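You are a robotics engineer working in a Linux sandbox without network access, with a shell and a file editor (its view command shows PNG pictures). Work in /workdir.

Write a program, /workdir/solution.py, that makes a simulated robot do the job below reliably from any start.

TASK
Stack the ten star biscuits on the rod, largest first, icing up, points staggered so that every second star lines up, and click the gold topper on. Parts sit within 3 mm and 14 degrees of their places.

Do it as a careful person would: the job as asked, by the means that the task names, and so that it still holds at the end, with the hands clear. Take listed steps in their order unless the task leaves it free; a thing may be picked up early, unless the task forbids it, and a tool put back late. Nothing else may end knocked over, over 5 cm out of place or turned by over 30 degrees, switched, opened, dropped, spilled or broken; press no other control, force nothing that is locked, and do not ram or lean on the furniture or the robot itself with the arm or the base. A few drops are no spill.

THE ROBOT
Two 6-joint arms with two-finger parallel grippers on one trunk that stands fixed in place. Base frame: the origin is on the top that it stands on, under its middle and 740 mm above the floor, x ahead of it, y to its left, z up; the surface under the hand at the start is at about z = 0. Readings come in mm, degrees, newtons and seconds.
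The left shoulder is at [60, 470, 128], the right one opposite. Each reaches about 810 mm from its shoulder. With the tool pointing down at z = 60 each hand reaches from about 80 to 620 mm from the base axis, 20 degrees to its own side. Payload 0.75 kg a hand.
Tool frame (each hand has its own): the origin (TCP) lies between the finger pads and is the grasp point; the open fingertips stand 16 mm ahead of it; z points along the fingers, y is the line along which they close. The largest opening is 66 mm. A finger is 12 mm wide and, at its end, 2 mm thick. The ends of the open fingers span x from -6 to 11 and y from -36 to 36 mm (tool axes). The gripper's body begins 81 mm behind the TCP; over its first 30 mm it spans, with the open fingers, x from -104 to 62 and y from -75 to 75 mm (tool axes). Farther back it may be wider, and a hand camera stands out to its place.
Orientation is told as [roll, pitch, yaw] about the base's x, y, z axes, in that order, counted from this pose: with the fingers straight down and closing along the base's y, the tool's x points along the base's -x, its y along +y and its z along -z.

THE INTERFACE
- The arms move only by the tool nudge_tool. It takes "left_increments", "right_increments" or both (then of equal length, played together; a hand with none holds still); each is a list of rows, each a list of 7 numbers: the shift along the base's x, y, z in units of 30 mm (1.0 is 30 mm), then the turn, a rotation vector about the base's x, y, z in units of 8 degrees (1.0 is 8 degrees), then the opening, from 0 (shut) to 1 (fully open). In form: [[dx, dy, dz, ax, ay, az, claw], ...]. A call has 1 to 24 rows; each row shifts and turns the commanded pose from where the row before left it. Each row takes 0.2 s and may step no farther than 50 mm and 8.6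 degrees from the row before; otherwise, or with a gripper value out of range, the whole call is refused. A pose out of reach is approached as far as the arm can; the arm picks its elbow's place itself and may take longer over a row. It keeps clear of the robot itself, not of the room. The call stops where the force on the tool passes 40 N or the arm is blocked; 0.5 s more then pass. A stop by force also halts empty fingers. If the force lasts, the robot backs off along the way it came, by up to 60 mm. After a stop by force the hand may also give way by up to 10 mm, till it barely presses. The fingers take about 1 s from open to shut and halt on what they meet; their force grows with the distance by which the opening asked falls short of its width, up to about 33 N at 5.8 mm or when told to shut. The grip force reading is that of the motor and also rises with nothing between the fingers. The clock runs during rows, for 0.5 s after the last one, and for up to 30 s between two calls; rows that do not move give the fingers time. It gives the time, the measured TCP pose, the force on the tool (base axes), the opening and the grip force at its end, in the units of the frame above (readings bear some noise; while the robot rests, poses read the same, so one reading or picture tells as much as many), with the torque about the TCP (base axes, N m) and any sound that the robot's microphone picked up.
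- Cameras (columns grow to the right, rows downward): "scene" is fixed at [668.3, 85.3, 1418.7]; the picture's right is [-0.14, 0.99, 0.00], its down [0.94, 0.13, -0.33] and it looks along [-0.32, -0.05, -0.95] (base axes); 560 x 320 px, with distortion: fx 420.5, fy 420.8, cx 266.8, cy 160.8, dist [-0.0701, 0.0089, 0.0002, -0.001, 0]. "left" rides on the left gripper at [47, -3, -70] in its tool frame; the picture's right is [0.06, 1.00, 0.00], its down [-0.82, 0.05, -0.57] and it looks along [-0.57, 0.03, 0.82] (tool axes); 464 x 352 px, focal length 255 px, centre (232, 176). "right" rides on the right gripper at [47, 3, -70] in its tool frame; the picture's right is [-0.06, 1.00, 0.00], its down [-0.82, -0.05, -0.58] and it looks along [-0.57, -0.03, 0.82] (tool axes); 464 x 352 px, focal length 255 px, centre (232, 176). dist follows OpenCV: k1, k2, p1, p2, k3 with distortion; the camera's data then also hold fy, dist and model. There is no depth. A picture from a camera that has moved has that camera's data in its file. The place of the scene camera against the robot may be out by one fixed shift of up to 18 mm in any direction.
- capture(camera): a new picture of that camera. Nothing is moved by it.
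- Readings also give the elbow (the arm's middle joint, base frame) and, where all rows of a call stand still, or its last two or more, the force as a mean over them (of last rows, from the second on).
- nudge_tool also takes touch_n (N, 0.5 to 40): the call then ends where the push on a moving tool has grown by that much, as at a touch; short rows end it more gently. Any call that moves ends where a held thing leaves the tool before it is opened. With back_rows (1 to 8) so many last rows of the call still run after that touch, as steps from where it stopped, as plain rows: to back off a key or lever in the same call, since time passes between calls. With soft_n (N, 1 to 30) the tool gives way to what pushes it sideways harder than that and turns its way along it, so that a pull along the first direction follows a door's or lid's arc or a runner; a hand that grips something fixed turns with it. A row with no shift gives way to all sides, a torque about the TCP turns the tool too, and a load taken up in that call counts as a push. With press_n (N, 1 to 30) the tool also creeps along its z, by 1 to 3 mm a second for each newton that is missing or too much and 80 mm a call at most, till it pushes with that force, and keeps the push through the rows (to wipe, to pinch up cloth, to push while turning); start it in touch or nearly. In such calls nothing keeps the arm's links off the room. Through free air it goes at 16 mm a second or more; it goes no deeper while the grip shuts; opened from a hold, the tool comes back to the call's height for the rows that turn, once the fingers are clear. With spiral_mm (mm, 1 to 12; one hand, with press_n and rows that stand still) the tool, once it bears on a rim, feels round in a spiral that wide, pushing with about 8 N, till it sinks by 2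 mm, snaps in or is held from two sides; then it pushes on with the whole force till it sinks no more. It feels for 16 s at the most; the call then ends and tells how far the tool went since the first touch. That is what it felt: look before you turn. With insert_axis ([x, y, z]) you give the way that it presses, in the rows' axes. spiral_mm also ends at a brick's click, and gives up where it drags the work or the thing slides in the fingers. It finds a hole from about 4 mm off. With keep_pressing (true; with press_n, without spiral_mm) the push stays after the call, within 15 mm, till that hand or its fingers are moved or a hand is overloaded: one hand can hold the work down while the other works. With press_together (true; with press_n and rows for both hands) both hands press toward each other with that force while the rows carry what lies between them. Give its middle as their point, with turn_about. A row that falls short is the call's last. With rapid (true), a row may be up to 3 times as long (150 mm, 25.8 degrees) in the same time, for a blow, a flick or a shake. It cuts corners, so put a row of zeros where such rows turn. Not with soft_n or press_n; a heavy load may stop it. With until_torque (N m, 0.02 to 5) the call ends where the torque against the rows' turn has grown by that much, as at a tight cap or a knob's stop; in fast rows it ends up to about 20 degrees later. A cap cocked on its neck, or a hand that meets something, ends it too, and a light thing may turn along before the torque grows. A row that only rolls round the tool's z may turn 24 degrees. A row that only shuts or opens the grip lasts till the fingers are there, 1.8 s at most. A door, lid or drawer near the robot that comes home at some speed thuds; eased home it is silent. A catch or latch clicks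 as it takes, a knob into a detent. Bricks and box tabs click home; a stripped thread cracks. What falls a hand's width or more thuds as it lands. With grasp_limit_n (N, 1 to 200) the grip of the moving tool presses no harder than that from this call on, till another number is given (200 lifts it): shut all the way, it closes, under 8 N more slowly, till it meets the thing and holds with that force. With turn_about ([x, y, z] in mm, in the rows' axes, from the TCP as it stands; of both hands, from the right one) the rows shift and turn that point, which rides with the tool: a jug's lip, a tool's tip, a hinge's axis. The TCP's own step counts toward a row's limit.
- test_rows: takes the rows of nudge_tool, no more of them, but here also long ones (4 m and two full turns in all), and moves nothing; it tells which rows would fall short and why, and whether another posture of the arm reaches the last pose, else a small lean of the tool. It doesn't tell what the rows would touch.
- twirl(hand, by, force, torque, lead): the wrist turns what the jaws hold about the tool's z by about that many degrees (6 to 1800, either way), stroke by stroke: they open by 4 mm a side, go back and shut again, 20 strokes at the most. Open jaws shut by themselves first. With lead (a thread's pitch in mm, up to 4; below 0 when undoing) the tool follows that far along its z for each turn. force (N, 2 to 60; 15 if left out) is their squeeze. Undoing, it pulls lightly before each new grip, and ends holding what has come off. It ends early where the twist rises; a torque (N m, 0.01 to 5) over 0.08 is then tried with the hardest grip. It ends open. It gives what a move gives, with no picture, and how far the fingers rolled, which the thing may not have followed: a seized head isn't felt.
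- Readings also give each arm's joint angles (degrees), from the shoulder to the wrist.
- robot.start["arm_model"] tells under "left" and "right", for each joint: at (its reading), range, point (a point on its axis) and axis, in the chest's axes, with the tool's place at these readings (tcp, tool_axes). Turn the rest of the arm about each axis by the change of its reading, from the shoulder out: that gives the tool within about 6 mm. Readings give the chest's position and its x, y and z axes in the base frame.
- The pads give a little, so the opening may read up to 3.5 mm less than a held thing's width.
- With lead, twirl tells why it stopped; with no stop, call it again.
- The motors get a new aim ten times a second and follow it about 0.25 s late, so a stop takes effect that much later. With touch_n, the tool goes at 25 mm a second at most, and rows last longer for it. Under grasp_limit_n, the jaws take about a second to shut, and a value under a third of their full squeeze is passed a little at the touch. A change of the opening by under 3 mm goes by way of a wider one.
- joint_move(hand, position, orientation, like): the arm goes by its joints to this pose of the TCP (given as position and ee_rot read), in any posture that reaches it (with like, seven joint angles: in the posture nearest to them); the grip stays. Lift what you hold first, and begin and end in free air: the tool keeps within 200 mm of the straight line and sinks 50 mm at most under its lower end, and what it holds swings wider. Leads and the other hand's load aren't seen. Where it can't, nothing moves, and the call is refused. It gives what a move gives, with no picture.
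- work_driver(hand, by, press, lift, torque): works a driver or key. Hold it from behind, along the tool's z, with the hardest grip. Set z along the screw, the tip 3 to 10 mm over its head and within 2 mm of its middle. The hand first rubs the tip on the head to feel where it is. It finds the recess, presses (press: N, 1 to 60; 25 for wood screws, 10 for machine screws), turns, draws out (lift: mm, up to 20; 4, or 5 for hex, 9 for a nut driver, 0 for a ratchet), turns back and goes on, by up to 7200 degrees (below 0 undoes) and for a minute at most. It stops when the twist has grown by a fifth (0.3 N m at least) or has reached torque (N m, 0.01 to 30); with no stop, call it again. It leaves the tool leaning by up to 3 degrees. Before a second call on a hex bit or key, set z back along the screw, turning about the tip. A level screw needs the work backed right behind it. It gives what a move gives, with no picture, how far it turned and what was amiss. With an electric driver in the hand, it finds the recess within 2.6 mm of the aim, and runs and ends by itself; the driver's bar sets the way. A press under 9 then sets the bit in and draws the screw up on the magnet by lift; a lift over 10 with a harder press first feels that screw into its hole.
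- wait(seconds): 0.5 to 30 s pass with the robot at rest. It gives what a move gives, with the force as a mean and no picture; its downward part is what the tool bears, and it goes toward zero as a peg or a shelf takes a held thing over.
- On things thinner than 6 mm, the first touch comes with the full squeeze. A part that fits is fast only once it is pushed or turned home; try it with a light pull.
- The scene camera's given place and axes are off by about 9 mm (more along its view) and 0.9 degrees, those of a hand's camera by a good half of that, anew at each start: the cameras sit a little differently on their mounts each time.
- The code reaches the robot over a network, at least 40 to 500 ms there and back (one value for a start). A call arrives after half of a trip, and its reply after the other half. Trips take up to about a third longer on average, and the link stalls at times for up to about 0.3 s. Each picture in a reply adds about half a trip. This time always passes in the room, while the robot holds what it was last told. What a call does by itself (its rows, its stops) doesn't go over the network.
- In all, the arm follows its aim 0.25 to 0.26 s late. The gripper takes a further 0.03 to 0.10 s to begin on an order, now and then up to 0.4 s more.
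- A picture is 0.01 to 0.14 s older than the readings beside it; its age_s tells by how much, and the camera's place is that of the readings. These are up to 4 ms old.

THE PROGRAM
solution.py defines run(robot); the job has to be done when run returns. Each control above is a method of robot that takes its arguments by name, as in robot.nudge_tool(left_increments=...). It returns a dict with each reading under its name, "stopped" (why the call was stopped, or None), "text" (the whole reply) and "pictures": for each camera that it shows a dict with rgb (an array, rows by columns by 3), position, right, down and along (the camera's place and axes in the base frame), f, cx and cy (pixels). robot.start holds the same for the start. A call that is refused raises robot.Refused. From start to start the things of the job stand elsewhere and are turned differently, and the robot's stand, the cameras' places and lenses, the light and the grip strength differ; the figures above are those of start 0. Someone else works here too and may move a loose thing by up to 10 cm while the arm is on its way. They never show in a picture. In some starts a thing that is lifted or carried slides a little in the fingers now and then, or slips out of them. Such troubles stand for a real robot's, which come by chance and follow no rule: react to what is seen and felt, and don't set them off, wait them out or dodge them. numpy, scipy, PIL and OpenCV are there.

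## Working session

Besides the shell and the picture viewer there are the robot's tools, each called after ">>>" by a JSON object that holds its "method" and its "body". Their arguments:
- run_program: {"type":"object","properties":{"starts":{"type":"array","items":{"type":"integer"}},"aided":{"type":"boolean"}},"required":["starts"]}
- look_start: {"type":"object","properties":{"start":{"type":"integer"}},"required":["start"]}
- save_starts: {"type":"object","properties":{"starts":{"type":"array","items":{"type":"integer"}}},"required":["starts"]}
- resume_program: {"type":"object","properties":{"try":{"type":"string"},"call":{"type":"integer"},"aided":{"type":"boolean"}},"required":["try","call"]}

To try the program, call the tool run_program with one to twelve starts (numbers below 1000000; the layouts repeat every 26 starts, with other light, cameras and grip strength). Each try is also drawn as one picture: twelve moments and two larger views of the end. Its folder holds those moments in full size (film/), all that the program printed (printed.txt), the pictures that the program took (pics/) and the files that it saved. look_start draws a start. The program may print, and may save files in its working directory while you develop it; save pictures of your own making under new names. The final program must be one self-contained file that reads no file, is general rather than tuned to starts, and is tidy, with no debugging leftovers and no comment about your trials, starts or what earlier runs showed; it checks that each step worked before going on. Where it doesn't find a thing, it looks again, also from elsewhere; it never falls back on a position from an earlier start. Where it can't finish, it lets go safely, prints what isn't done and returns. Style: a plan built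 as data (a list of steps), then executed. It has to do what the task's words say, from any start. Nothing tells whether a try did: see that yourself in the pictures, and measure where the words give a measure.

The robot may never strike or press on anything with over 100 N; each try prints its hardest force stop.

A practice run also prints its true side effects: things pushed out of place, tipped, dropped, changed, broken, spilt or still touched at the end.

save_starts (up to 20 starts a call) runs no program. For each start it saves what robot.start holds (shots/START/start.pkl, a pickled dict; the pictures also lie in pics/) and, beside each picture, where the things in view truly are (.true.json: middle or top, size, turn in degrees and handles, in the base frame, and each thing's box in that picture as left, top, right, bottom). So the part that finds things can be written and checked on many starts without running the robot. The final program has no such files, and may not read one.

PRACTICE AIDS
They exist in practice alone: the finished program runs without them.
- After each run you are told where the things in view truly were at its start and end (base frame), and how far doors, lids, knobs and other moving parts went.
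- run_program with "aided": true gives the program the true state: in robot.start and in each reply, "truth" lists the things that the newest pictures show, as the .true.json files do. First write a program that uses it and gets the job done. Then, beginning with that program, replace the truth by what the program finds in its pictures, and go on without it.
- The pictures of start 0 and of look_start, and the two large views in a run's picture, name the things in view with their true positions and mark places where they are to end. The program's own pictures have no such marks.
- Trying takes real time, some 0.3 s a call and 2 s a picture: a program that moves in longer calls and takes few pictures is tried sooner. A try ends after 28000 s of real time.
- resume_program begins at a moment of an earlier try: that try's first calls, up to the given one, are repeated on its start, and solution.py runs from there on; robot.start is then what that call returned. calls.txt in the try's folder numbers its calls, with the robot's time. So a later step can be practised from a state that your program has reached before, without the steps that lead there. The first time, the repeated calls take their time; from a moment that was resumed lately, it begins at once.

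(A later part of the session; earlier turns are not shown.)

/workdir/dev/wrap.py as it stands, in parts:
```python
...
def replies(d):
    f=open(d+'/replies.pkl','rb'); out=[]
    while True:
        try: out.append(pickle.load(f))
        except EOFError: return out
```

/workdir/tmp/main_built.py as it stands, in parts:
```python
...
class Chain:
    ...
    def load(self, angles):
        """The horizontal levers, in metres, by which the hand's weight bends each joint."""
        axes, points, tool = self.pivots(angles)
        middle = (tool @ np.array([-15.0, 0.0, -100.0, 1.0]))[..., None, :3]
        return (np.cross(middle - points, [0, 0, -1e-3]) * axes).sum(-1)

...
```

>>> {"method": "run_program", "body": {"starts": [0,3,4,5,6,8,10,21], "aided": true}}

```text
start 0: the program ran to its end; ended at 743 s after 473 calls; force stops 0; side effects: none; picture: runs/043_start0/film.png
truly, at the start (base frame, mm): biscuit tree stand middle [200.0, -87.0, 77.0], turned -86.0 degrees; iced star biscuit middle [484.0, -401.0, 6.0], turned 91.0 degrees; iced star biscuit middle [317.0, 77.0, 6.0], turned 42.0 degrees; iced star biscuit middle [341.0, 425.0, 6.0], turned -68.0 degrees; iced star biscuit middle [461.0, -251.0, 6.0], turned 82.0 degrees; iced star biscuit middle [315.0, 236.0, 6.0], turned -167.0 degrees; iced star biscuit middle [342.0, -280.0, 6.0], turned 93.0 degrees; iced star biscuit middle [522.0, -59.0, 6.0], turned 62.0 degrees; iced star biscuit middle [344.0, -176.0, 6.0], turned 177.0 degrees; iced star biscuit middle [419.0, -45.0, 6.0], turned -62.0 degrees; iced star biscuit middle [458.0, -142.0, 6.0], turned 166.0 degrees; star topper middle [305.0, -42.0, 23.0], turned 88.0 degrees
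truly, at the end (base frame, mm): biscuit tree stand middle [200.0, -88.0, 77.0], turned -86.0 degrees; iced star biscuit middle [196.0, -92.0, 28.0], turned 133.0 degrees; iced star biscuit middle [198.0, -83.0, 40.0], turned 28.0 degrees; iced star biscuit middle [205.0, -87.0, 52.0], turned -82.0 degrees; iced star biscuit middle [196.0, -88.0, 64.0], turned 98.0 degrees; iced star biscuit middle [202.0, -91.0, 76.0], turned -154.0 degrees; iced star biscuit middle [197.0, -88.0, 88.0], turned 98.0 degrees; iced star biscuit middle [198.0, -89.0, 100.0], turned 134.0 degrees; iced star biscuit middle [199.0, -90.0, 112.0], turned 170.0 degrees; iced star biscuit middle [202.0, -87.0, 124.0], turned -82.0 degrees; iced star biscuit middle [199.0, -89.0, 136.0], turned 170.0 degrees; star topper middle [200.0, -88.0, 166.0], turned 104.0 degrees; separator plate middle [180.0, 800.0, 24.0], turned -90.0 degrees
190 the right arm was stopped: stopped in row 9 (right hand): the held thing left the tool; the commanded pose is now the measured one

start 3: the program ran to its end; ended at 487 s after 267 calls; force stops 0; side effects: none; picture: runs/043_start3/film.png
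truly, at the start (base frame, mm): biscuit tree stand middle [185.0, 23.0, 77.0], turned 35.0 degrees; iced star biscuit middle [116.0, -271.0, 6.0], turned -100.0 degrees; iced star biscuit middle [321.0, 460.0, 6.0], turned -76.0 degrees; iced star biscuit middle [446.0, 295.0, 6.0], turned -125.0 degrees; iced star biscuit middle [521.0, -113.0, 6.0], turned -3.0 degrees; iced star biscuit middle [265.0, 264.0, 6.0], turned -176.0 degrees; iced star biscuit middle [346.0, -169.0, 6.0], turned -139.0 degrees; iced star biscuit middle [512.0, 56.0, 6.0], turned 71.0 degrees; iced star biscuit middle [282.0, -407.0, 6.0], turned -112.0 degrees; iced star biscuit middle [400.0, -65.0, 6.0], turned -21.0 degrees; iced star biscuit middle [403.0, -312.0, 6.0], turned 47.0 degrees; star topper middle [256.0, -207.0, 23.0], turned -47.0 degrees
truly, at the end (base frame, mm): biscuit tree stand middle [185.0, 23.0, 77.0], turned 35.0 degrees; iced star biscuit middle [395.0, -186.0, 15.0], turned 58.0 degrees; iced star biscuit middle [321.0, 460.0, 6.0], turned -76.0 degrees; iced star biscuit middle [446.0, 295.0, 6.0], turned -125.0 degrees; iced star biscuit middle [521.0, -113.0, 6.0], turned -3.0 degrees; iced star biscuit middle [265.0, 264.0, 6.0], turned -176.0 degrees; iced star biscuit middle [345.0, -169.0, 6.0], turned -138.0 degrees; iced star biscuit middle [512.0, 56.0, 6.0], turned 71.0 degrees; iced star biscuit middle [282.0, -407.0, 6.0], turned -112.0 degrees; iced star biscuit middle [400.0, -65.0, 6.0], turned -21.0 degrees; iced star biscuit middle [403.0, -312.0, 6.0], turned 47.0 degrees; star topper middle [256.0, -207.0, 23.0], turned -47.0 degrees
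95 star 1 does not go onto the rod
124 star 1 sticks in the open fingers
126 star 1 is not in the hand as it was
169 star 1 does not go onto the rod
197 star 1 sticks in the open fingers
199 star 1 is not in the hand as it was
227 star 1 does not go onto the rod
229 star 1 is not in the hand as it was
235 star 1 is not in the hand as it was
267 the right arm was stopped: stopped in row 11 (right hand): the held thing left the tool; the commanded pose is now the measured one
gave up at stack [0] Trouble('the right arm was stopped: stopped in row 11 (right hand): the held thing left the tool; the commanded pose is now the measured one')

start 4: the program ran to its end; ended at 1077 s after 638 calls; force stops 0; side effects: none; picture: runs/043_start4/film.png
truly, at the start (base frame, mm): biscuit tree stand middle [210.0, -28.0, 77.0], turned -8.0 degrees; iced star biscuit middle [83.0, -193.0, 6.0], turned 173.0 degrees; iced star biscuit middle [280.0, 143.0, 6.0], turned -152.0 degrees; iced star biscuit middle [460.0, 311.0, 6.0], turned 34.0 degrees; iced star biscuit middle [486.0, -70.0, 6.0], turned -110.0 degrees; iced star biscuit middle [134.0, 346.0, 6.0], turned 2.0 degrees; iced star biscuit middle [333.0, -356.0, 6.0], turned 98.0 degrees; iced star biscuit middle [504.0, 179.0, 6.0], turned 28.0 degrees; iced star biscuit middle [196.0, -241.0, 6.0], turned 170.0 degrees; iced star biscuit middle [368.0, -58.0, 6.0], turned 4.0 degrees; iced star biscuit middle [417.0, 77.0, 6.0], turned 159.0 degrees; star topper middle [187.0, -176.0, 23.0], turned 154.0 degrees
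truly, at the end (base frame, mm): biscuit tree stand middle [208.0, -28.0, 77.0], turned -9.0 degrees; iced star biscuit middle [208.0, -34.0, 28.0], turned -179.0 degrees; iced star biscuit middle [211.0, -33.0, 40.0], turned -145.0 degrees; iced star biscuit middle [210.0, -25.0, 52.0], turned -35.0 degrees; iced star biscuit middle [212.0, -27.0, 64.0], turned -72.0 degrees; iced star biscuit middle [209.0, -32.0, 76.0], turned -179.0 degrees; iced star biscuit middle [207.0, -31.0, 88.0], turned 145.0 degrees; iced star biscuit middle [210.0, -26.0, 100.0], turned -35.0 degrees; iced star biscuit middle [210.0, -30.0, 112.0], turned -143.0 degrees; iced star biscuit middle [210.0, -26.0, 124.0], turned -35.0 degrees; iced star biscuit middle [207.0, -29.0, 136.0], turned 145.0 degrees; star topper middle [208.0, -28.0, 166.0], turned 76.0 degrees
100 star 1 has shifted in the fingers
118 star 1 has to be gripped anew
157 star 1 does not go onto the rod
175 star 1 has to be gripped anew

start 5: the program ran to its end; ended at 1095 s after 646 calls; force stops 0; side effects: none; picture: runs/043_start5/film.png
truly, at the start (base frame, mm): biscuit tree stand middle [198.0, -62.0, 77.0], turned -96.0 degrees; iced star biscuit middle [238.0, -452.0, 6.0], turned -41.0 degrees; iced star biscuit middle [180.0, 109.0, 6.0], turned 123.0 degrees; iced star biscuit middle [250.0, 403.0, 6.0], turned 71.0 degrees; iced star biscuit middle [510.0, -118.0, 6.0], turned 151.0 degrees; iced star biscuit middle [55.0, 270.0, 6.0], turned 42.0 degrees; iced star biscuit middle [370.0, -141.0, 6.0], turned 149.0 degrees; iced star biscuit middle [451.0, 68.0, 6.0], turned 48.0 degrees; iced star biscuit middle [438.0, -290.0, 6.0], turned -116.0 degrees; iced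 star biscuit middle [326.0, 232.0, 6.0], turned 26.0 degrees; iced star biscuit middle [319.0, 66.0, 6.0], turned -96.0 degrees; star topper middle [194.0, -271.0, 23.0], turned 97.0 degrees
truly, at the end (base frame, mm): biscuit tree stand middle [198.0, -62.0, 77.0], turned -96.0 degrees; iced star biscuit middle [193.0, -63.0, 28.0], turned 102.0 degrees; iced star biscuit middle [194.0, -66.0, 40.0], turned 138.0 degrees; iced star biscuit middle [202.0, -64.0, 52.0], turned -114.0 degrees; iced star biscuit middle [200.0, -66.0, 64.0], turned -150.0 degrees; iced star biscuit middle [201.0, -59.0, 76.0], turned -42.0 degrees; iced star biscuit middle [200.0, -65.0, 88.0], turned -150.0 degrees; iced star biscuit middle [197.0, -59.0, 100.0], turned 30.0 degrees; iced star biscuit middle [201.0, -61.0, 112.0], turned -78.0 degrees; iced star biscuit middle [199.0, -60.0, 124.0], turned -31.0 degrees; iced star biscuit middle [199.0, -64.0, 136.0], turned -151.0 degrees; star topper middle [198.0, -62.0, 166.0], turned 75.0 degrees
84 star 1 does not go onto the rod
112 star 1 sticks in the open fingers
114 star 1 is not in the hand as it was
177 star 1 does not go onto the rod
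191 star 1 has to be gripped anew
572 star 10 is not in the hand as it was
574 star 10 is not in the hand as it was

start 6: the program ran to its end; ended at 1453 s after 941 calls; force stops 0; side effects: none; picture: runs/043_start6/film.png
truly, at the start (base frame, mm): biscuit tree stand middle [251.0, 28.0, 77.0], turned -54.0 degrees; iced star biscuit middle [39.0, -306.0, 6.0], turned 106.0 degrees; iced star biscuit middle [324.0, 225.0, 6.0], turned -177.0 degrees; iced star biscuit middle [501.0, 98.0, 6.0], turned 45.0 degrees; iced star biscuit middle [274.0, -176.0, 6.0], turned 126.0 degrees; iced star biscuit middle [177.0, 345.0, 6.0], turned -84.0 degrees; iced star biscuit middle [448.0, -322.0, 6.0], turned -67.0 degrees; iced star biscuit middle [406.0, -105.0, 6.0], turned 98.0 degrees; iced star biscuit middle [221.0, -473.0, 6.0], turned -95.0 degrees; iced star biscuit middle [214.0, 220.0, 6.0], turned -116.0 degrees; iced star biscuit middle [91.0, -18.0, 6.0], turned -98.0 degrees; star topper middle [86.0, 180.0, 23.0], turned 160.0 degrees
truly, at the end (base frame, mm): biscuit tree stand middle [245.0, 22.0, 77.0], turned -50.0 degrees; iced star biscuit middle [240.0, 26.0, 28.0], turned 48.0 degrees; iced star biscuit middle [240.0, 23.0, 40.0], turned 81.0 degrees; iced star biscuit middle [247.0, 26.0, 52.0], turned -27.0 degrees; iced star biscuit middle [243.0, 18.0, 64.0], turned 154.0 degrees; iced star biscuit middle [242.0, 20.0, 76.0], turned 120.0 degrees; iced star biscuit middle [245.0, 25.0, 88.0], turned 12.0 degrees; iced star biscuit middle [243.0, 20.0, 100.0], turned 120.0 degrees; iced star biscuit middle [246.0, 19.0, 112.0], turned -141.0 degrees; iced star biscuit middle [246.0, 20.0, 124.0],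 turned -164.0 degrees; iced star biscuit middle [247.0, 21.0, 136.0], turned -118.0 degrees; star topper middle [245.0, 22.0, 166.0], turned 117.0 degrees
72 the right arm was stopped: stopped in row 9 (right hand): the held thing left the tool; the commanded pose is now the measured one
169 star 2 does not go onto the rod
179 star 2 has to be gripped anew
220 star 2 has shifted in the fingers
230 star 2 has to be gripped anew
385 star 6 is not where it was
611 the topper does not click
772 the topper does not go onto the rod
843 the topper does not click
879 the topper does not click
912 the topper does not click

start 8: the program ran to its end; ended at 800 s after 519 calls; force stops 0; side effects: none; picture: runs/043_start8/film.png
truly, at the start (base frame, mm): biscuit tree stand middle [328.0, -113.0, 77.0], turned 163.0 degrees; iced star biscuit middle [107.0, -118.0, 6.0], turned 0.0 degrees; iced star biscuit middle [335.0, 56.0, 6.0], turned -87.0 degrees; iced star biscuit middle [471.0, 122.0, 6.0], turned -158.0 degrees; iced star biscuit middle [520.0, -310.0, 6.0], turned -32.0 degrees; iced star biscuit middle [161.0, 260.0, 6.0], turned -127.0 degrees; iced star biscuit middle [178.0, -342.0, 6.0], turned 80.0 degrees; iced star biscuit middle [523.0, -122.0, 6.0], turned -40.0 degrees; iced star biscuit middle [310.0, -317.0, 6.0], turned 129.0 degrees; iced star biscuit middle [348.0, 290.0, 6.0], turned 52.0 degrees; iced star biscuit middle [487.0, 12.0, 6.0], turned 15.0 degrees; star topper middle [190.0, 93.0, 23.0], turned -56.0 degrees
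truly, at the end (base frame, mm): biscuit tree stand middle [325.0, -116.0, 77.0], turned 163.0 degrees; iced star biscuit middle [319.0, -114.0, 28.0], turned 71.0 degrees; iced star biscuit middle [330.0, -118.0, 40.0], turned -108.0 degrees; iced star biscuit middle [327.0, -119.0, 52.0], turned -144.0 degrees; iced star biscuit middle [322.0, -113.0, 64.0], turned 36.0 degrees; iced star biscuit middle [322.0, -119.0, 76.0], turned 144.0 degrees; iced star biscuit middle [326.0, -113.0, 88.0], turned -36.0 degrees; iced star biscuit middle [324.0, -113.0, 100.0], turned 0.0 degrees; iced star biscuit middle [324.0, -118.0, 112.0], turned -179.0 degrees; iced star biscuit middle [325.0, -113.0, 124.0], turned 0.0 degrees; iced star biscuit middle [323.0, -115.0, 136.0], turned 36.0 degrees; star topper middle [325.0, -116.0, 166.0], turned -120.0 degrees
411 star 9 has shifted in the fingers
421 star 9 has to be gripped anew

start 10: the program ran to its end; ended at 935 s after 462 calls; force stops 0; side effects: none; picture: runs/043_start10/film.png
truly, at the start (base frame, mm): biscuit tree stand middle [264.0, -29.0, 77.0], turned -92.0 degrees; iced star biscuit middle [53.0, -279.0, 6.0], turned 133.0 degrees; iced star biscuit middle [182.0, 195.0, 6.0], turned -71.0 degrees; iced star biscuit middle [417.0, 314.0, 6.0], turned -8.0 degrees; iced star biscuit middle [470.0, -211.0, 6.0], turned 51.0 degrees; iced star biscuit middle [224.0, 342.0, 6.0], turned 174.0 degrees; iced star biscuit middle [550.0, -20.0, 6.0], turned -14.0 degrees; iced star biscuit middle [396.0, -34.0, 6.0], turned 83.0 degrees; iced star biscuit middle [376.0, -326.0, 6.0], turned 14.0 degrees; iced star biscuit middle [378.0, 99.0, 6.0], turned -58.0 degrees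; iced star biscuit middle [279.0, -170.0, 6.0], turned -81.0 degrees; star topper middle [248.0, -230.0, 23.0], turned 115.0 degrees
truly, at the end (base frame, mm): biscuit tree stand middle [263.0, -32.0, 77.0], turned -92.0 degrees; iced star biscuit middle [259.0, -36.0, 28.0], turned 132.0 degrees; iced star biscuit middle [267.0, -35.0, 40.0], turned -120.0 degrees; iced star biscuit middle [267.0, -31.0, 52.0], turned -84.0 degrees; iced star biscuit middle [259.0, -33.0, 64.0], turned 96.0 degrees; iced star biscuit middle [260.0, -34.0, 76.0], turned 132.0 degrees; iced star biscuit middle [265.0, -30.0, 88.0], turned -48.0 degrees; iced star biscuit middle [261.0, -34.0, 100.0], turned 132.0 degrees; iced star biscuit middle [262.0, -30.0, 112.0], turned 24.0 degrees; iced star biscuit middle [265.0, -32.0, 124.0], turned -83.0 degrees; iced star biscuit middle [265.0, -34.0, 136.0], turned -120.0 degrees; star topper middle [263.0, -32.0, 166.0], turned 60.0 degrees
106 star 2 is not where it was
382 star 9 does not show on the stack

start 21: the program ran to its end; ended at 1017 s after 598 calls; force stops 0; side effects: none; picture: runs/043_start21/film.png
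truly, at the start (base frame, mm): biscuit tree stand middle [302.0, -60.0, 77.0], turned -93.0 degrees; iced star biscuit middle [588.0, -368.0, 6.0], turned -133.0 degrees; iced star biscuit middle [295.0, 146.0, 6.0], turned 111.0 degrees; iced star biscuit middle [545.0, 198.0, 6.0], turned 52.0 degrees; iced star biscuit middle [217.0, -266.0, 6.0], turned 61.0 degrees; iced star biscuit middle [123.0, 343.0, 6.0], turned -22.0 degrees; iced star biscuit middle [440.0, -190.0, 6.0], turned 21.0 degrees; iced star biscuit middle [427.0, 157.0, 6.0], turned 90.0 degrees; iced star biscuit middle [393.0, -389.0, 6.0], turned -153.0 degrees; iced star biscuit middle [253.0, 280.0, 6.0], turned -93.0 degrees; star topper middle [95.0, 10.0, 23.0], turned -134.0 degrees
truly, at the end (base frame, mm): biscuit tree stand middle [299.0, -64.0, 77.0], turned -93.0 degrees; iced star biscuit middle [297.0, -58.0, 28.0], turned 11.0 degrees; iced star biscuit middle [294.0, -66.0, 40.0], turned 119.0 degrees; iced star biscuit middle [298.0, -58.0, 52.0], turned 11.0 degrees; iced star biscuit middle [296.0, -60.0, 64.0], turned 47.0 degrees; iced star biscuit middle [297.0, -66.0, 76.0], turned 155.0 degrees; iced star biscuit middle [296.0, -61.0, 88.0], turned 47.0 degrees; iced star biscuit middle [296.0, -63.0, 100.0], turned 83.0 degrees; iced star biscuit middle [301.0, -63.0, 112.0], turned -97.0 degrees; iced star biscuit middle [301.0, -62.0, 124.0], turned -60.0 degrees; iced star biscuit middle [297.0, -63.0, 136.0], turned 47.0 degrees; star topper middle [299.0, -63.0, 168.0], turned -57.0 degrees; separator plate middle [180.0, 800.0, 24.0], turned -90.0 degrees
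284 the rod is not where it was
317 star 6 is not where it was
457 star 9 has shifted in the fingers
467 star 9 has to be gripped anew
```

```bash
cd /workdir && cat > dev/tr.py <<'E'
"""truth helpers for aided runs"""
import sys,re,glob,pickle,numpy as np
sys.path.insert(0,'/workdir/dev'); import wrap
nums=lambda s:np.array(list(map(float,re.findall(r'-?\d+\.?\d*',s))))
def truths(d):
    """per call: dict k->(hole x,y,z mid,yaw,tilt), 'rod', 'top'"""
    cache=d+'/truths.pkl'
    try: return pickle.load(open(cache,'rb'))
    except FileNotFoundError: pass
    out=[]; f=open(d+'/replies.pkl','rb')
    while True:
        try: name,kw,r=pickle.load(f)
        except EOFError: break
        T={}
        tr=r.get('truth') or []
        if isinstance(tr,dict): tr=tr.get('things',[])
        for t in tr:
            n=t['name']; c=t['centre']
            if n=='iced star biscuit':
                k=int(round((116-max(t['size'][:2]))/8.35)); R=61-4.4*k; a=np.radians(t['yaw']+90)
                T[k]=np.array((c[0]-0.08*R*np.cos(a),c[1]-0.08*R*np.sin(a),c[2],t['yaw']+90,t.get('tilt',0)))
            elif 'stand' in n: T['rod']=np.array((*c,t['yaw'],t.get('tilt',0)))
            elif 'topper' in n: T['top']=np.array((*c,t['yaw'],t.get('tilt',0)))
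        out.append(T)
    pickle.dump(out,open(cache,'wb')); return out
if __name__=='__main__':
  for run in sys.argv[1:]:
    for d in sorted(glob.glob(f'/workdir/runs/{run}*')):
        T=truths(d); print(d[14:]); seq=[]; rod=None; last=None
        for l in open(d+'/log.txt'):
            if l[0]!='[': continue
            n=int(l[1:l.index(']')])
            if '  rod ' in l: tip=nums(l[l.index('rod ['):].split(']')[0]); seq=[]
            if ' centre ' in l: seq=[]; pre=last
            if 'locate' in l:
                g=re.findall(r'\[([^\]]*)\]',l); f=nums(g[1]); h=nums(g[2]); last=(n,f,h)
                if seq and seq[-1][0]==n: seq.pop()
                seq.append(last)
            if 'PROBE' in l:
                o=[]; name=l.split('PROBE')[1].strip(); k='top' if 'topper' in name else int(name.split()[1])-1
                for n,f,h in [pre]+seq:
                    c,s=np.cos(np.radians(f[5])),np.sin(np.radians(f[5])); e=f[:3]-tip
                    t=''
                    rod=next((T[i]['rod'] for i in range(n,-1,-1) if 'rod' in T[i]))
                    if k in T[n]:
                        q=T[n][k][:3]-rod[:3]-[0,0,76+(23 if k=='top' else 6)]; t='|%.1f %.1f %.0f'%(c*q[0]+s*q[1],-s*q[0]+c*q[1],q[2])
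                    o.append('(%.1f %.1f %.1f p%.0f%s)'%(c*e[0]+s*e[1],-s*e[0]+c*e[1],e[2],h[4],t))
                print(' ',n,name.replace('star ','').replace('the topper','T').replace('right','R').replace('left','L').replace('True','ok').replace('False','NO'),*o)
E
python3 dev/tr.py 043 | cut -c1-170
```

```text
043_start0
  87 1 R ok (-0.7 0.3 21.4 p2|-1.1 -0.1 21) (0.1 -0.6 -2.1 p2|-0.0 -0.2 -2) (0.2 -0.7 -7.7 p2|-0.0 -0.2 -7)
  132 2 R ok (1.1 0.8 22.5 p3|0.6 0.7 23) (0.5 0.0 -5.5 p3|0.6 0.7 -5)
  168 3 L ok (-1.6 1.1 15.3 p5|-1.7 1.8 16) (-0.4 -0.0 -4.7 p5|-0.4 0.0 -4)
  221 4 R ok (-0.8 0.7 22.2 p-1|-1.2 0.5 23) (-0.4 -0.3 -2.8 p-3|-1.2 0.5 -2) (-0.5 -0.5 -4.9 p-3|-1.2 0.5 -4)
  259 5 L ok (-0.9 0.3 15.3 p-4|-1.2 0.0 16) (0.9 -0.2 -1.9 p-4|0.6 -0.9 -1) (1.2 -0.1 -3.9 p-4|1.0 0.0 -3)
  297 6 R ok (-1.3 -0.5 20.7 p-15|-1.7 -0.4 21) (1.0 0.5 -3.4 p-15|1.1 1.0 -2) (0.8 -0.1 -8.8 p-15|0.4 0.3 -8)
  330 7 R ok (-1.3 0.7 18.5 p-1|-2.2 0.7 19) (0.1 -0.3 -2.0 p-1|-0.0 0.0 -1) (0.1 -0.1 -4.6 p-0|-0.0 0.0 -4)
  361 8 R ok (-0.3 -0.9 20.7 p-7|-1.5 -0.7 22) (0.8 0.5 -4.7 p-7|-0.1 0.7 -3)
  399 9 L ok (-0.1 0.7 15.4 p-1|-2.9 0.3 17) (-0.3 -0.4 -2.0 p-1|-2.0 -0.2 -1) (0.1 -0.6 -2.7 p-1|-2.0 -0.2 -1) (1.1 -0.4 -4.0 p-6|-2.0 -0.2 -2)
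  431 10 R NO (-1.6 0.9 19.6 p-1|-4.3 1.0 21) (-0.0 -0.6 -2.4 p-1|-2.1 0.3 0) (0.5 -0.4 -3.5 p-7|-1.4 1.0 -2)
  440 10 R ok (-2.1 -0.4 11.7 p-8|-3.6 0.3 14) (-0.6 0.4 -2.3 p-8|-1.5 1.0 -1) (0.7 -0.4 -6.9 p-9|-0.7 0.3 -6)
  467 T L ok (-0.5 1.1 15.0 p0|-1.7 1.5 15) (-1.6 -0.1 -4.5 p1|0.0 0.0 -5)
043_start10
  82 1 R ok (1.3 -1.7 20.6 p2|0.9 -2.1 20) (-0.6 0.3 -3.5 p2|-1.1 -0.1 -4)
  137 2 R ok (-0.2 -0.5 22.0 p6|-0.3 -2.0 23) (0.5 -0.0 -3.6 p6|1.0 -0.5 -3)
  176 3 L ok (-2.7 2.1 14.2 p5|-2.9 2.2 14) (0.1 -0.7 -2.1 p5|0.3 -0.3 -2) (0.2 -0.2 -6.3 p5|0.3 -0.3 -6)
  209 4 R ok (-0.3 0.4 21.9 p-1|-1.2 -1.1 22) (0.4 -0.1 -4.4 p-1|0.1 0.4 -5)
  244 5 L ok (-1.6 0.6 15.0 p-13|-1.4 0.1 16) (0.6 0.1 -5.1 p-13|0.5 -0.7 -5)
  279 6 R ok (0.4 1.5 21.8 p5|-0.3 0.1 23) (0.6 -0.8 -3.2 p5|-0.2 -1.3 -2) (0.7 -0.5 -4.9 p5|0.5 -0.5 -4)
  313 7 R ok (-0.7 0.7 20.5 p-7|-2.3 0.4 22) (-0.1 0.0 -2.1 p-7|-1.1 -0.3 -1) (0.0 0.1 -7.0 p-8|-1.1 -0.3 -5)
  342 8 R ok (-0.3 0.0 18.2 p-7|-1.6 -0.2 19) (1.5 0.1 -5.3 p-8|0.5 0.6 -5)
  375 9 L ok (-0.6 1.4 12.2 p-0|-1.3 1.6 14) (0.2 0.2 -2.9 p-1|-0.7 0.3 -1) (0.9 0.1 -3.7 p-2|0.2 -0.1 -2)
  409 10 R ok (-0.1 0.4 18.9 p-6|-2.6 0.8 21) (0.9 0.4 -3.6 p-6|-1.2 0.9 -1)
  438 T R NO (-2.3 1.5 15.8 p-13|-1.0 1.7 14) (0.1 0.4 0.6 p-13|2.2 0.1 -2) (-0.2 -0.3 -0.1 p-13|2.2 0.1 -2)
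  447 T R NO (1.6 -1.2 14.5 p-13|3.2 -1.6 13) (1.2 -0.2 1.3 p-13|3.6 -0.2 -1)
  456 T R ok (-2.1 -1.8 18.0 p-13|-0.4 -1.4 16) (-1.5 -0.1 -3.6 p-13|0.9 0.5 -6)
043_start21
  98 1 R NO (0.8 1.3 12.2 p4|1.7 1.3 13) (1.0 -0.4 -2.4 p4|1.2 -0.7 -2) (1.0 -0.4 -2.5 p3|1.2 -0.7 -2) (1.3 -0.4 -2.6 p3|2.1 -0.9 -2)
  108 1 R ok (-1.6 1.4 17.0 p3|-1.2 2.0 17) (-0.4 -0.1 -4.5 p3|0.2 -0.4 -4)
  158 2 R ok (-1.0 2.1 20.2 p6|-1.1 2.8 21) (0.9 -1.0 -2.9 p6|1.1 0.5 -2) (-0.3 -0.6 -6.3 p6|0.2 0.2 -6)
  196 3 L ok (-1.6 0.1 11.6 p6|-2.2 0.5 12) (0.3 -0.5 -2.9 p6|-0.1 -0.2 -2) (-0.2 -0.4 -6.4 p6|-1.5 -0.2 -6)
  233 4 R NO (-1.9 1.0 19.0 p-0|-1.5 1.7 20) (1.8 -0.1 -2.7 p-1|2.1 1.2 -2) (1.6 -0.1 -2.4 p-6|1.2 0.8 -1)
  243 4 R ok (-1.5 -1.7 11.9 p-6|-1.6 -0.5 13) (-0.1 -0.4 -5.7 p-6|0.2 0.4 -5)
  300 5 L ok (-1.3 -0.5 12.3 p-6|-2.6 -0.9 14) (0.5 1.1 -3.4 p-6|-0.5 -0.3 -2) (0.4 0.8 -6.3 p-6|-0.5 -0.3 -5)
  342 6 R ok (1.2 0.2 10.7 p-6|0.9 0.1 11) (-0.2 0.2 -4.2 p-6|0.5 1.0 -4)
  382 7 L ok (-1.7 -0.6 10.4 p-1|-4.2 -1.8 12) (-0.0 0.4 -1.7 p-1|-2.1 0.3 0) (0.5 0.7 -3.4 p-2|-2.1 0.3 -2) (1.1 0.9 -7.3 p-7|-1.4 -0.4 -6)
  415 8 R ok (-1.1 1.1 21.0 p-7|-1.2 1.0 22) (0.9 0.1 -1.5 p-7|0.5 -0.4 -1) (1.0 0.2 -5.3 p-7|1.4 0.0 -4)
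  455 9 L ok (-1.6 0.3 9.4 p-1|-5.5 0.3 12) (0.8 0.4 -2.6 p-1|-2.7 0.2 0) (1.2 0.6 -3.2 p-1|-2.0 0.9 -1) (2.0 0.7 -4.3 p-4|-2.0 0.9 -2)
  492 9 L ok (-0.1 -0.3 10.1 p-1|-3.4 -0.5 11) (0.9 0.1 -3.1 p-1|-1.3 0.2 -2) (1.5 -0.0 -8.5 p-2|-1.3 0.2 -7)
  525 10 R ok (-2.4 0.8 16.8 p-1|-3.1 1.6 18) (1.2 0.2 -3.2 p-1|0.4 1.0 -2) (1.3 0.3 -7.0 p-1|0.4 1.0 -5)
  561 T L NO (-3.4 -0.4 13.1 p2|-3.6 -0.3 12) (0.6 0.2 -1.4 p2|0.9 -0.5 -2) (0.5 -0.1 -1.7 p3|0.9 -0.5 -2) (0.3 0.4 -1.8 p3|0.9 -0.5 -3)
  571 T L NO (2.3 0.1 15.4 p3|0.5 0.9 16) (-2.5 0.8 0.2 p3|-1.7 1.0 0) (-1.9 0.4 -0.5 p4|-0.9 0.5 -1)
  582 T L NO (0.0 -0.1 11.9 p-2|-3.1 0.6 13) (-2.2 0.3 0.2 p-2|-3.1 0.6 -1) (-1.5 0.1 -0.5 p-2|-1.7 1.0 -1)
  593 T L ok (-4.8 1.1 12.8 p-1|-2.6 1.5 9) (-2.7 0.1 -3.3 p-1|1.9 1.2 -8) (-2.6 0.1 -3.7 p-1|1.9 1.2 -8)
043_start3
  83 1 R NO (-0.5 2.5 15.6 p3|0.8 1.4 17) (0.5 0.4 -2.8 p3|1.5 -0.7 -2) (0.2 0.2 -2.9 p3|1.5 -0.7 -2) (0.5 -0.0 -2.5 p-1|0.8 -1.4 -2)
  94 1 R NO (2.1 1.1 16.4 p-5|2.2 0.0 18) (0.6 -0.3 -2.3 p-5|1.5 -2.2 -1) (0.4 -0.1 -2.6 p-5|0.8 -1.5 -1) (0.5 -0.4 -2.2 p-11|0.8 -1.5 -1)
  168 1 R NO (-2.3 2.6 8.0 p3|-1.3 0.7 9) (1.0 -0.1 -1.6 p3|2.9 -2.1 0) (1.0 -0.3 -2.0 p3|2.9 -2.1 -1) (1.7 -0.6 -1.1 p-7|0.8 -1.4 1)
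  216 1 R NO (5.5 -0.5 12.9 p41|-4.8 9.3 14) (10.1 -4.0 -0.5 p41|-7.9 7.2 0)
  226 1 R NO (9.8 -1.2 16.5 p41|-18.3 7.5 18) (-1.9 1.2 -0.8 p41|-22.3 12.0 0) (0.3 -0.7 1.9 p41|-23.7 6.8 -1)
043_start4
  91 1 R NO (-2.1 2.3 9.7 p5|-1.8 2.7 10) (0.5 -0.8 -2.9 p5|0.6 0.0 -2) (0.6 -0.7 -2.9 p5|0.6 0.0 -2) (2.6 -1.0 -0.7 p-4|0.6 0.0 -2)
  100 1 R ok (-1.3 -1.1 12.6 p-8|-1.6 -0.4 13) (-0.6 -0.7 -5.1 p-8|-0.4 0.4 -4)
  156 1 R NO (-0.9 3.4 9.9 p3|-1.0 3.5 11) (0.6 -1.0 -1.9 p3|1.1 -1.5 -1) (0.5 -1.0 -2.4 p3|1.1 -1.5 -1) (1.6 -1.5 -1.7 p-7|-0.3 -1.5 -2)
  221 1 R ok (-1.2 5.2 9.8 p3|-1.0 4.8 9) (-0.3 0.8 -5.0 p3|0.4 0.6 -5)
  266 2 R ok (-4.3 2.2 15.9 p6|-5.3 2.9 16) (0.4 -0.5 -3.1 p6|-0.3 -0.3 -3) (0.4 -0.3 -4.2 p6|-0.3 -0.3 -4)
  305 3 L ok (-1.6 -0.2 17.9 p-0|-2.6 -1.4 19) (0.4 -0.2 -2.4 p-0|0.4 -0.4 -1) (0.0 -0.2 -6.8 p-0|-0.6 -0.4 -6)
  340 4 R NO (-2.5 2.0 19.0 p6|-1.2 0.7 19) (0.7 -0.5 -0.7 p6|1.8 -2.4 -1) (2.5 -0.6 3.4 p-11|1.8 -1.4 1)
  352 4 R NO (-1.3 -1.1 7.0 p-11|0.8 -2.4 6) (-0.4 0.4 -1.6 p-11|1.8 -1.4 -2) (-0.5 0.4 -1.6 p-11|1.8 -1.4 -2) (-0.4 0.5 -1.4 p-12|1.8 -1.4 -2)
  366 4 R NO (-1.3 0.7 19.0 p-12|0.8 -1.4 19) (-0.5 -0.3 -1.0 p-12|1.8 -2.4 -2) (-0.3 0.1 -1.0 p-12|1.7 -1.4 -2)
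  377 4 R ok (-0.6 -1.1 18.6 p-12|0.8 -2.4 18) (-2.8 0.4 -1.0 p-12|-0.2 -1.4 -2) (-2.2 0.5 -7.8 p-12|-0.2 -1.4 -8)
  416 5 L ok (-1.4 0.8 18.5 p20|-2.5 1.0 20) (-0.5 -0.5 -2.7 p20|-1.5 0.0 -1) (-0.0 -0.5 -3.1 p20|-1.5 0.0 -2) (0.6 -0.1 -5.9 p20|-0.5 -0.1 -6)
  449 6 R ok (-2.2 1.7 19.9 p-9|-2.5 1.2 20) (0.9 -0.2 -7.2 p-9|0.5 -0.8 -6)
  485 7 L ok (-3.0 1.0 17.6 p0|-4.7 1.5 19) (0.8 0.6 -3.2 p0|-0.7 1.4 -2) (0.6 0.6 -7.6 p-0|-0.7 1.4 -6)
  520 8 R ok (-0.6 2.1 20.6 p-10|-1.0 1.5 21) (-0.0 -0.6 -1.2 p-9|-0.1 -1.6 0) (0.8 -0.6 -6.0 p-10|0.9 -1.6 -5)
  559 9 L ok (0.4 1.7 21.2 p1|-2.3 1.9 23) (-0.0 -0.1 -2.9 p0|-2.3 0.9 -1) (-0.0 -0.1 -3.0 p0|-2.3 0.9 -1) (1.2 0.1 -4.1 p-0|-1.3 0.8 -6)
  595 10 L ok (0.2 0.9 16.9 p-1|-2.5 0.6 19) (0.8 -0.4 -2.4 p-1|-2.3 -0.8 0) (0.9 -0.2 -2.8 p-1|-0.9 -0.6 -1) (2.2 0.3 -8.9 p-2|0.5 -0.4 -8)
  625 T R NO (-0.0 1.6 15.6 p-12|1.0 0.3 14) (2.9 0.5 1.4 p-12|4.1 0.1 0)
  632 T R ok (1.9 0.1 16.9 p-13|2.2 -0.5 16) (-1.2 0.3 -3.6 p-13|0.3 -1.0 -5)
043_start5
  83 1 R NO (-3.8 -3.3 16.1 p3|-3.1 -2.9 16) (1.0 0.9 -1.6 p3|1.1 1.4 -1) (1.7 1.2 -0.4 p-8|-0.2 1.4 -1)
  169 1 R NO (1.0 0.2 21.1 p3|1.0 -0.0 20) (0.3 0.8 -1.0 p3|0.6 1.3 -2) (1.0 1.0 -0.5 p-4|-0.3 1.8 -2)
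  176 1 R NO (0.8 -0.5 10.9 p-6|1.0 -0.0 10) (0.9 0.0 -0.8 p-11|0.6 1.4 -2)
  224 1 R ok (-0.4 0.7 20.7 p2|-1.0 0.7 21) (-0.5 -1.6 -1.9 p2|-0.3 -0.0 -1) (-0.2 -0.8 -5.6 p0|-0.3 -0.0 -5)
  271 2 R ok (-0.2 0.6 19.4 p6|-0.7 0.9 20) (0.3 -0.4 -3.2 p6|0.4 0.0 -3) (0.0 -0.1 -6.8 p6|0.4 0.0 -6)
  311 3 L ok (-1.1 -0.5 15.3 p7|-1.5 -1.0 17) (0.3 0.2 -3.5 p6|0.2 1.2 -4) (0.2 0.4 -6.4 p6|0.2 1.2 -5)
  346 4 R ok (-1.6 0.8 17.6 p-1|-1.8 0.8 18) (0.0 -0.7 -2.7 p-1|-0.6 -1.1 -2) (0.2 -0.6 -4.5 p-1|0.4 -1.1 -4)
  381 5 L ok (-2.3 1.8 17.0 p0|-3.5 1.4 18) (0.4 -0.6 -4.3 p0|-0.4 -0.3 -4)
  417 6 R ok (-1.0 1.5 18.2 p-1|-1.3 0.4 19) (-0.3 -0.3 -2.2 p-1|-0.3 -0.4 -2) (-0.1 -0.0 -4.4 p-1|-0.3 -0.4 -4)
  449 7 L ok (-1.3 0.6 16.7 p-1|-2.7 0.2 18) (1.3 0.3 -2.0 p-1|0.3 0.5 0) (1.2 0.2 -3.7 p-1|0.3 0.5 -2)
  485 8 R ok (0.2 0.6 19.1 p-7|-1.6 0.2 21) (-0.6 0.4 -2.6 p-7|-1.6 0.2 -1) (0.1 0.0 -3.3 p-7|-0.5 -0.7 -2) (0.4 -0.2 -7.7 p-8|-0.5 -0.7 -6)
  516 9 L ok (-0.4 0.3 17.4 p-6|-2.5 0.4 19) (1.1 0.2 -4.0 p-6|-0.5 0.6 -2)
  545 10 R NO (-1.9 1.9 11.5 p33|6.7 -2.9 11) (1.1 0.9 8.1 p33|9.8 -3.5 8)
  551 10 R NO (-2.0 0.9 18.4 p28|6.7 -6.2 19) (0.1 0.6 7.1 p34|9.5 -7.3 7)
  565 10 R NO (-2.3 -1.2 15.1 p28|6.8 -9.2 14) (-2.6 -2.4 9.3 p22|9.3 -9.7 7)
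  609 10 L ok (-1.0 1.3 13.3 p-7|-3.4 1.0 15) (0.7 -0.3 -3.3 p-8|-1.7 0.0 -1) (1.1 -0.4 -3.5 p-8|-1.7 0.0 -1) (1.9 -0.5 -4.4 p-8|-0.9 -0.5 -2)
  641 T R ok (-1.5 0.6 15.9 p-12|-1.2 0.7 15) (-0.1 -0.3 -1.0 p-12|1.0 0.3 -2) (-0.4 -0.1 -1.4 p-12|1.0 0.3 -3) (-0.6 -0.1 -8.6 p-12|1.0 0.3 -10)
043_start6
  114 1 R ok (0.1 2.0 14.8 p3|0.8 1.4 15) (0.4 -0.7 -2.3 p3|1.5 -2.1 -2) (0.2 -0.2 -5.4 p-3|0.8 -1.4 -4)
  168 2 L NO (-4.7 0.0 19.0 p6|-4.8 -0.7 20) (0.8 -0.8 -2.3 p6|1.6 -1.3 -2) (1.1 -0.7 -2.4 p6|1.6 -1.3 -2) (2.3 -1.0 -1.4 p-6|0.1 -1.3 0)
  214 2 R ok (-0.4 -0.9 14.1 p6|0.1 -0.5 14) (-0.4 0.7 -2.1 p4|-0.7 0.6 -2) (-0.3 0.4 -2.5 p4|0.3 0.5 -3) (-0.6 0.4 -9.8 p4|-0.7 0.6 -9)
  259 2 R ok (-0.3 2.7 13.2 p5|-0.3 3.6 14) (-0.1 -0.0 -2.8 p6|0.3 0.5 -2) (-0.7 0.3 -7.2 p6|0.3 0.5 -6)
  291 3 L ok (-1.9 -0.0 21.3 p6|-2.3 0.3 22) (1.0 0.1 -5.5 p6|0.6 -0.1 -5)
  331 4 L NO (-2.2 0.9 12.6 p6|-2.5 0.8 13) (-0.0 -1.9 -1.6 p6|-0.3 -2.7 -1) (0.0 -1.7 -2.0 p5|-0.3 -2.7 -2) (0.9 -1.1 -2.4 p3|0.4 -2.0 -2)
  339 4 L ok (-0.2 -0.3 16.5 p2|-1.0 -0.6 17) (-0.2 0.4 -3.9 p2|-0.4 0.1 -4)
  373 5 L ok (0.3 -0.4 20.5 p7|-0.6 -0.8 22) (0.7 0.6 -7.4 p6|0.5 0.1 -7)
  415 6 R ok (-1.8 -0.1 25.6 p-1|-2.1 -0.1 27) (-0.6 -0.2 -1.9 p-1|-1.1 -0.2 -1) (-0.1 -0.6 -2.7 p-1|-0.1 -0.4 -2) (0.9 -0.3 -6.0 p-3|0.9 -0.5 -5)
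  445 7 R ok (-1.4 0.7 13.7 p-1|-2.8 1.3 15) (0.4 -0.1 -6.9 p-1|-1.0 0.0 -7)
  480 8 R ok (-2.1 1.0 13.5 p-1|-4.1 1.2 15) (0.5 0.1 -3.0 p-0|-1.3 -0.2 -2) (0.2 0.2 -4.3 p-0|-1.3 -0.2 -3)
  516 9 L ok (1.1 -1.7 20.8 p-7|-1.3 -2.1 23) (0.4 0.2 -3.0 p-7|-1.1 -0.1 -1) (0.4 0.0 -3.0 p-8|-1.1 -0.1 -1) (1.4 0.2 -4.2 p-12|-1.1 -0.1 -2)
  549 10 R NO (-1.1 1.8 13.1 p-1|-2.6 1.5 14) (0.2 -0.9 -2.3 p-0|-1.9 -0.6 -1) (1.3 -0.7 -3.1 p-4|-0.9 -0.7 -2)
  562 10 R ok (-1.9 -1.6 17.1 p-4|-4.0 -1.3 19) (-0.0 0.4 -2.0 p-4|-1.7 0.4 -1) (1.1 0.1 -4.9 p-4|-0.7 0.3 -4)
  594 T L NO (-3.8 0.3 12.0 p-12|-2.7 -0.7 12) (1.1 -0.4 -0.8 p-12|3.1 -0.6 -1) (1.1 -0.5 -1.2 p-12|3.1 -0.6 -1) (-0.2 -0.6 -0.2 p-11|3.1 -0.6 -2)
  605 T L ok (-0.5 0.8 14.3 p-11|2.2 -0.1 13) (-0.7 0.1 -0.1 p-11|3.1 -0.6 -2) (-2.1 -0.3 -6.4 p-12|2.6 -1.5 -9)
  625 T L NO (-3.0 1.4 11.4 p-11|2.2 -0.1 4) (0.2 0.0 4.9 p-11|4.8 -1.7 -2)
  633 T L NO (-0.2 -0.4 16.1 p-11|4.0 -1.1 9) (0.4 0.0 6.3 p-11|5.3 -0.7 -2)
  641 T L NO (-1.9 -0.0 15.9 p-11|4.0 -1.1 8) (-3.2 0.2 0.4 p-11|4.0 -1.1 -9) (-3.4 0.3 -0.6 p-10|4.0 -1.1 -10)
  648 T L NO (2.2 0.7 12.7 p-10|7.6 -0.9 4) (2.1 -0.4 7.6 p-10|7.6 -0.9 -1)
  664 T L NO (-2.3 2.1 12.3 p-10|3.6 0.3 4) (-0.6 0.7 -2.4 p-5|4.0 -1.1 -9) (-1.2 0.6 -0.6 p-10|4.0 -1.1 -10)
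  680 T L NO (-2.6 -1.0 12.9 p-10|2.0 -2.4 5) (0.1 -0.8 6.3 p-10|4.8 -1.8 -2)
  688 T L NO (3.1 2.7 17.1 p-10|7.3 2.7 9) (1.7 1.1 7.8 p-9|6.8 2.0 -1)
  708 T L NO (-1.8 0.3 15.8 p-9|2.7 0.7 7) (-2.8 -0.4 0.5 p-9|3.1 -0.6 -9) (-3.1 -0.3 -0.6 p-9|2.2 -0.1 -10)
  721 T L NO (4.1 -3.5 11.9 p-9|8.3 -3.7 4) (4.7 -0.0 7.8 p-9|10.3 -0.1 -1)
  741 T L NO (1.2 -1.3 12.1 p-9|4.8 -1.6 3) (-0.7 -0.5 -0.3 p-9|3.6 0.2 -9) (-0.9 -0.5 -0.5 p-9|3.6 0.2 -10)
  761 T L NO (-1.4 -0.8 14.0 p-8|3.1 -0.6 6) (-1.8 -0.3 -0.7 p-8|2.2 -0.1 -10) (-1.9 -0.1 -1.0 p-8|2.2 -0.1 -10)
  771 T L NO (2.8 2.0 12.8 p-8|6.8 1.8 5) (1.6 -1.8 7.7 p-8|6.2 -1.2 -1)
  786 T L NO (-1.6 -0.0 10.7 p-8|4.0 -1.1 6) (-0.6 -0.1 2.4 p-8|3.6 0.2 -2)
  793 T L NO (0.9 0.4 11.7 p-8|5.0 0.6 7) (0.6 0.1 3.6 p-8|4.5 -0.3 -1)
  799 T L NO (1.6 0.1 14.1 p-8|5.8 0.1 9) (2.6 -0.5 4.2 p-8|7.6 -0.9 -1)
  806 T L NO (-4.3 -0.0 16.2 p-7|-0.5 -0.9 11) (-1.7 -0.0 2.2 p-7|3.1 -0.7 -3)
  814 T L NO (1.9 0.7 16.8 p-7|5.8 0.1 12) (-0.2 0.6 3.3 p-7|4.1 1.1 -2)
  823 T L NO (-0.4 2.5 16.8 p-7|3.7 2.5 12) (2.7 1.7 4.3 p-7|6.8 1.8 0)
  831 T L NO (-1.4 -1.0 17.3 p-7|2.6 -1.5 13) (0.1 -1.4 3.6 p-7|4.3 -2.5 -1)
  837 T L ok (-4.3 0.2 15.9 p-7|-0.5 -0.9 12) (-3.1 0.1 -3.9 p-7|1.7 -1.0 -9)
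  856 T L NO (-2.2 0.3 10.3 p-7|2.2 -0.1 5) (0.3 -0.2 4.0 p-7|4.8 -1.6 -1)
  863 T L NO (3.9 -0.1 14.0 p-12|6.2 -1.3 11) (-1.2 -0.0 2.5 p-6|4.0 -1.1 -2)
  873 T L ok (0.3 -0.2 15.4 p-5|4.0 -1.2 12) (-2.9 -0.3 -3.4 p-6|1.7 -1.0 -8) (-3.0 -0.2 -5.1 p-6|1.7 -1.0 -10)
  897 T L NO (-2.4 0.1 11.1 p-3|0.4 -1.4 10) (1.0 0.3 1.7 p-4|4.0 -1.1 0)
  906 T L ok (-0.5 -0.0 15.6 p-3|1.2 -1.9 14) (-1.5 -0.0 -2.6 p-3|1.2 -1.9 -5) (-1.4 -0.1 -4.4 p-3|1.2 -1.9 -6)
  928 T L NO (-1.9 -0.7 13.9 p-2|-0.1 -2.2 13) (0.6 -0.5 -0.8 p-2|2.1 -2.4 -2) (0.8 -0.6 -0.8 p-2|2.1 -2.4 -2)
  935 T L ok (-0.2 1.2 13.8 p-1|0.0 0.0 14) (-0.9 -0.1 -3.8 p-2|1.2 -1.9 -5)
043_start8
  86 1 R NO (-1.9 3.3 12.1 p3|-1.5 3.4 13) (0.9 -1.0 -2.0 p3|1.5 -0.6 -1) (1.0 -1.0 -2.1 p3|1.5 -0.6 -1) (2.2 -1.2 -1.2 p-2|1.5 -0.6 -1)
  96 1 R ok (-1.6 0.2 16.0 p-3|-0.5 1.4 17) (-0.0 -0.5 -3.0 p-3|0.5 -0.6 -2) (0.3 -0.4 -5.2 p-3|0.5 0.4 -4)
  146 2 R ok (-1.2 -0.4 16.3 p1|-1.4 -0.7 17) (0.4 -0.3 -2.7 p1|0.8 -0.3 -2) (0.4 -0.3 -2.8 p1|0.8 -0.3 -2) (0.2 -0.3 -9.0 p-2|0.8 -0.3 -8)
  179 3 L ok (-1.8 0.1 10.2 p6|-1.1 -0.9 11) (0.1 0.1 -3.7 p6|0.2 -0.7 -3)
  216 4 R ok (-1.5 -0.6 14.9 p-0|-1.4 -0.0 15) (-0.5 0.1 -3.3 p-0|-0.6 0.6 -3) (-0.5 0.1 -6.3 p-0|-0.6 0.6 -6)
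  250 5 L ok (-1.3 0.4 12.9 p6|-2.0 0.3 13) (-0.1 0.1 -5.4 p6|-0.3 -0.9 -5)
  293 6 R ok (-1.0 0.8 18.1 p-0|-1.5 1.2 19) (-0.1 -0.3 -3.2 p-0|-0.3 -0.4 -2) (0.0 -0.4 -3.3 p-0|-0.3 -0.4 -2) (0.5 -0.6 -9.2 p-0|-0.3 -0.4 -8)
  331 7 R NO (-2.5 0.6 13.0 p-0|-2.8 0.0 13) (0.9 0.2 -1.2 p-0|1.2 0.1 -1) (0.9 0.1 -2.1 p-0|1.2 0.1 -2) (0.8 0.1 -2.1 p-1|1.2 0.1 -2)
  339 7 R ok (-2.1 -0.1 15.0 p-1|-1.8 -0.0 15) (0.5 0.1 -4.5 p-1|0.2 -0.0 -6)
  376 8 R ok (-0.3 0.7 16.0 p-6|-1.6 1.2 17) (0.2 -0.7 -3.1 p-6|-0.4 -0.4 -3) (-0.2 -0.7 -4.8 p-6|-0.4 -0.4 -4)
  411 9 L ok (-1.6 -0.3 11.7 p5|-4.1 -0.8 14) (-0.1 -0.0 -2.4 p5|-2.7 -0.5 -1) (0.6 -0.1 -2.8 p4|-2.2 0.3 -1) (1.4 -0.3 -3.9 p2|-1.3 -0.3 -2)
  450 9 L ok (-3.1 0.2 9.2 p5|-6.4 -0.5 11) (-0.2 1.0 0.6 p5|-3.0 0.8 3) (0.7 0.5 -2.7 p5|-2.2 0.3 -1) (2.0 0.3 -4.1 p4|-1.4 -0.3 -3)
  483 10 R ok (-2.0 -0.6 16.9 p0|-3.1 0.2 17) (1.0 0.3 -2.9 p0|0.5 0.4 -2) (1.0 0.2 -5.1 p0|0.5 0.4 -5)
  514 T R ok (-2.5 1.1 13.2 p-12|-1.9 1.2 12) (0.3 0.2 -1.5 p-12|1.4 -0.4 -2) (0.1 0.3 -1.7 p-12|1.4 -0.4 -2) (-0.6 0.5 -8.7 p-12|1.4 -0.4 -10)
```

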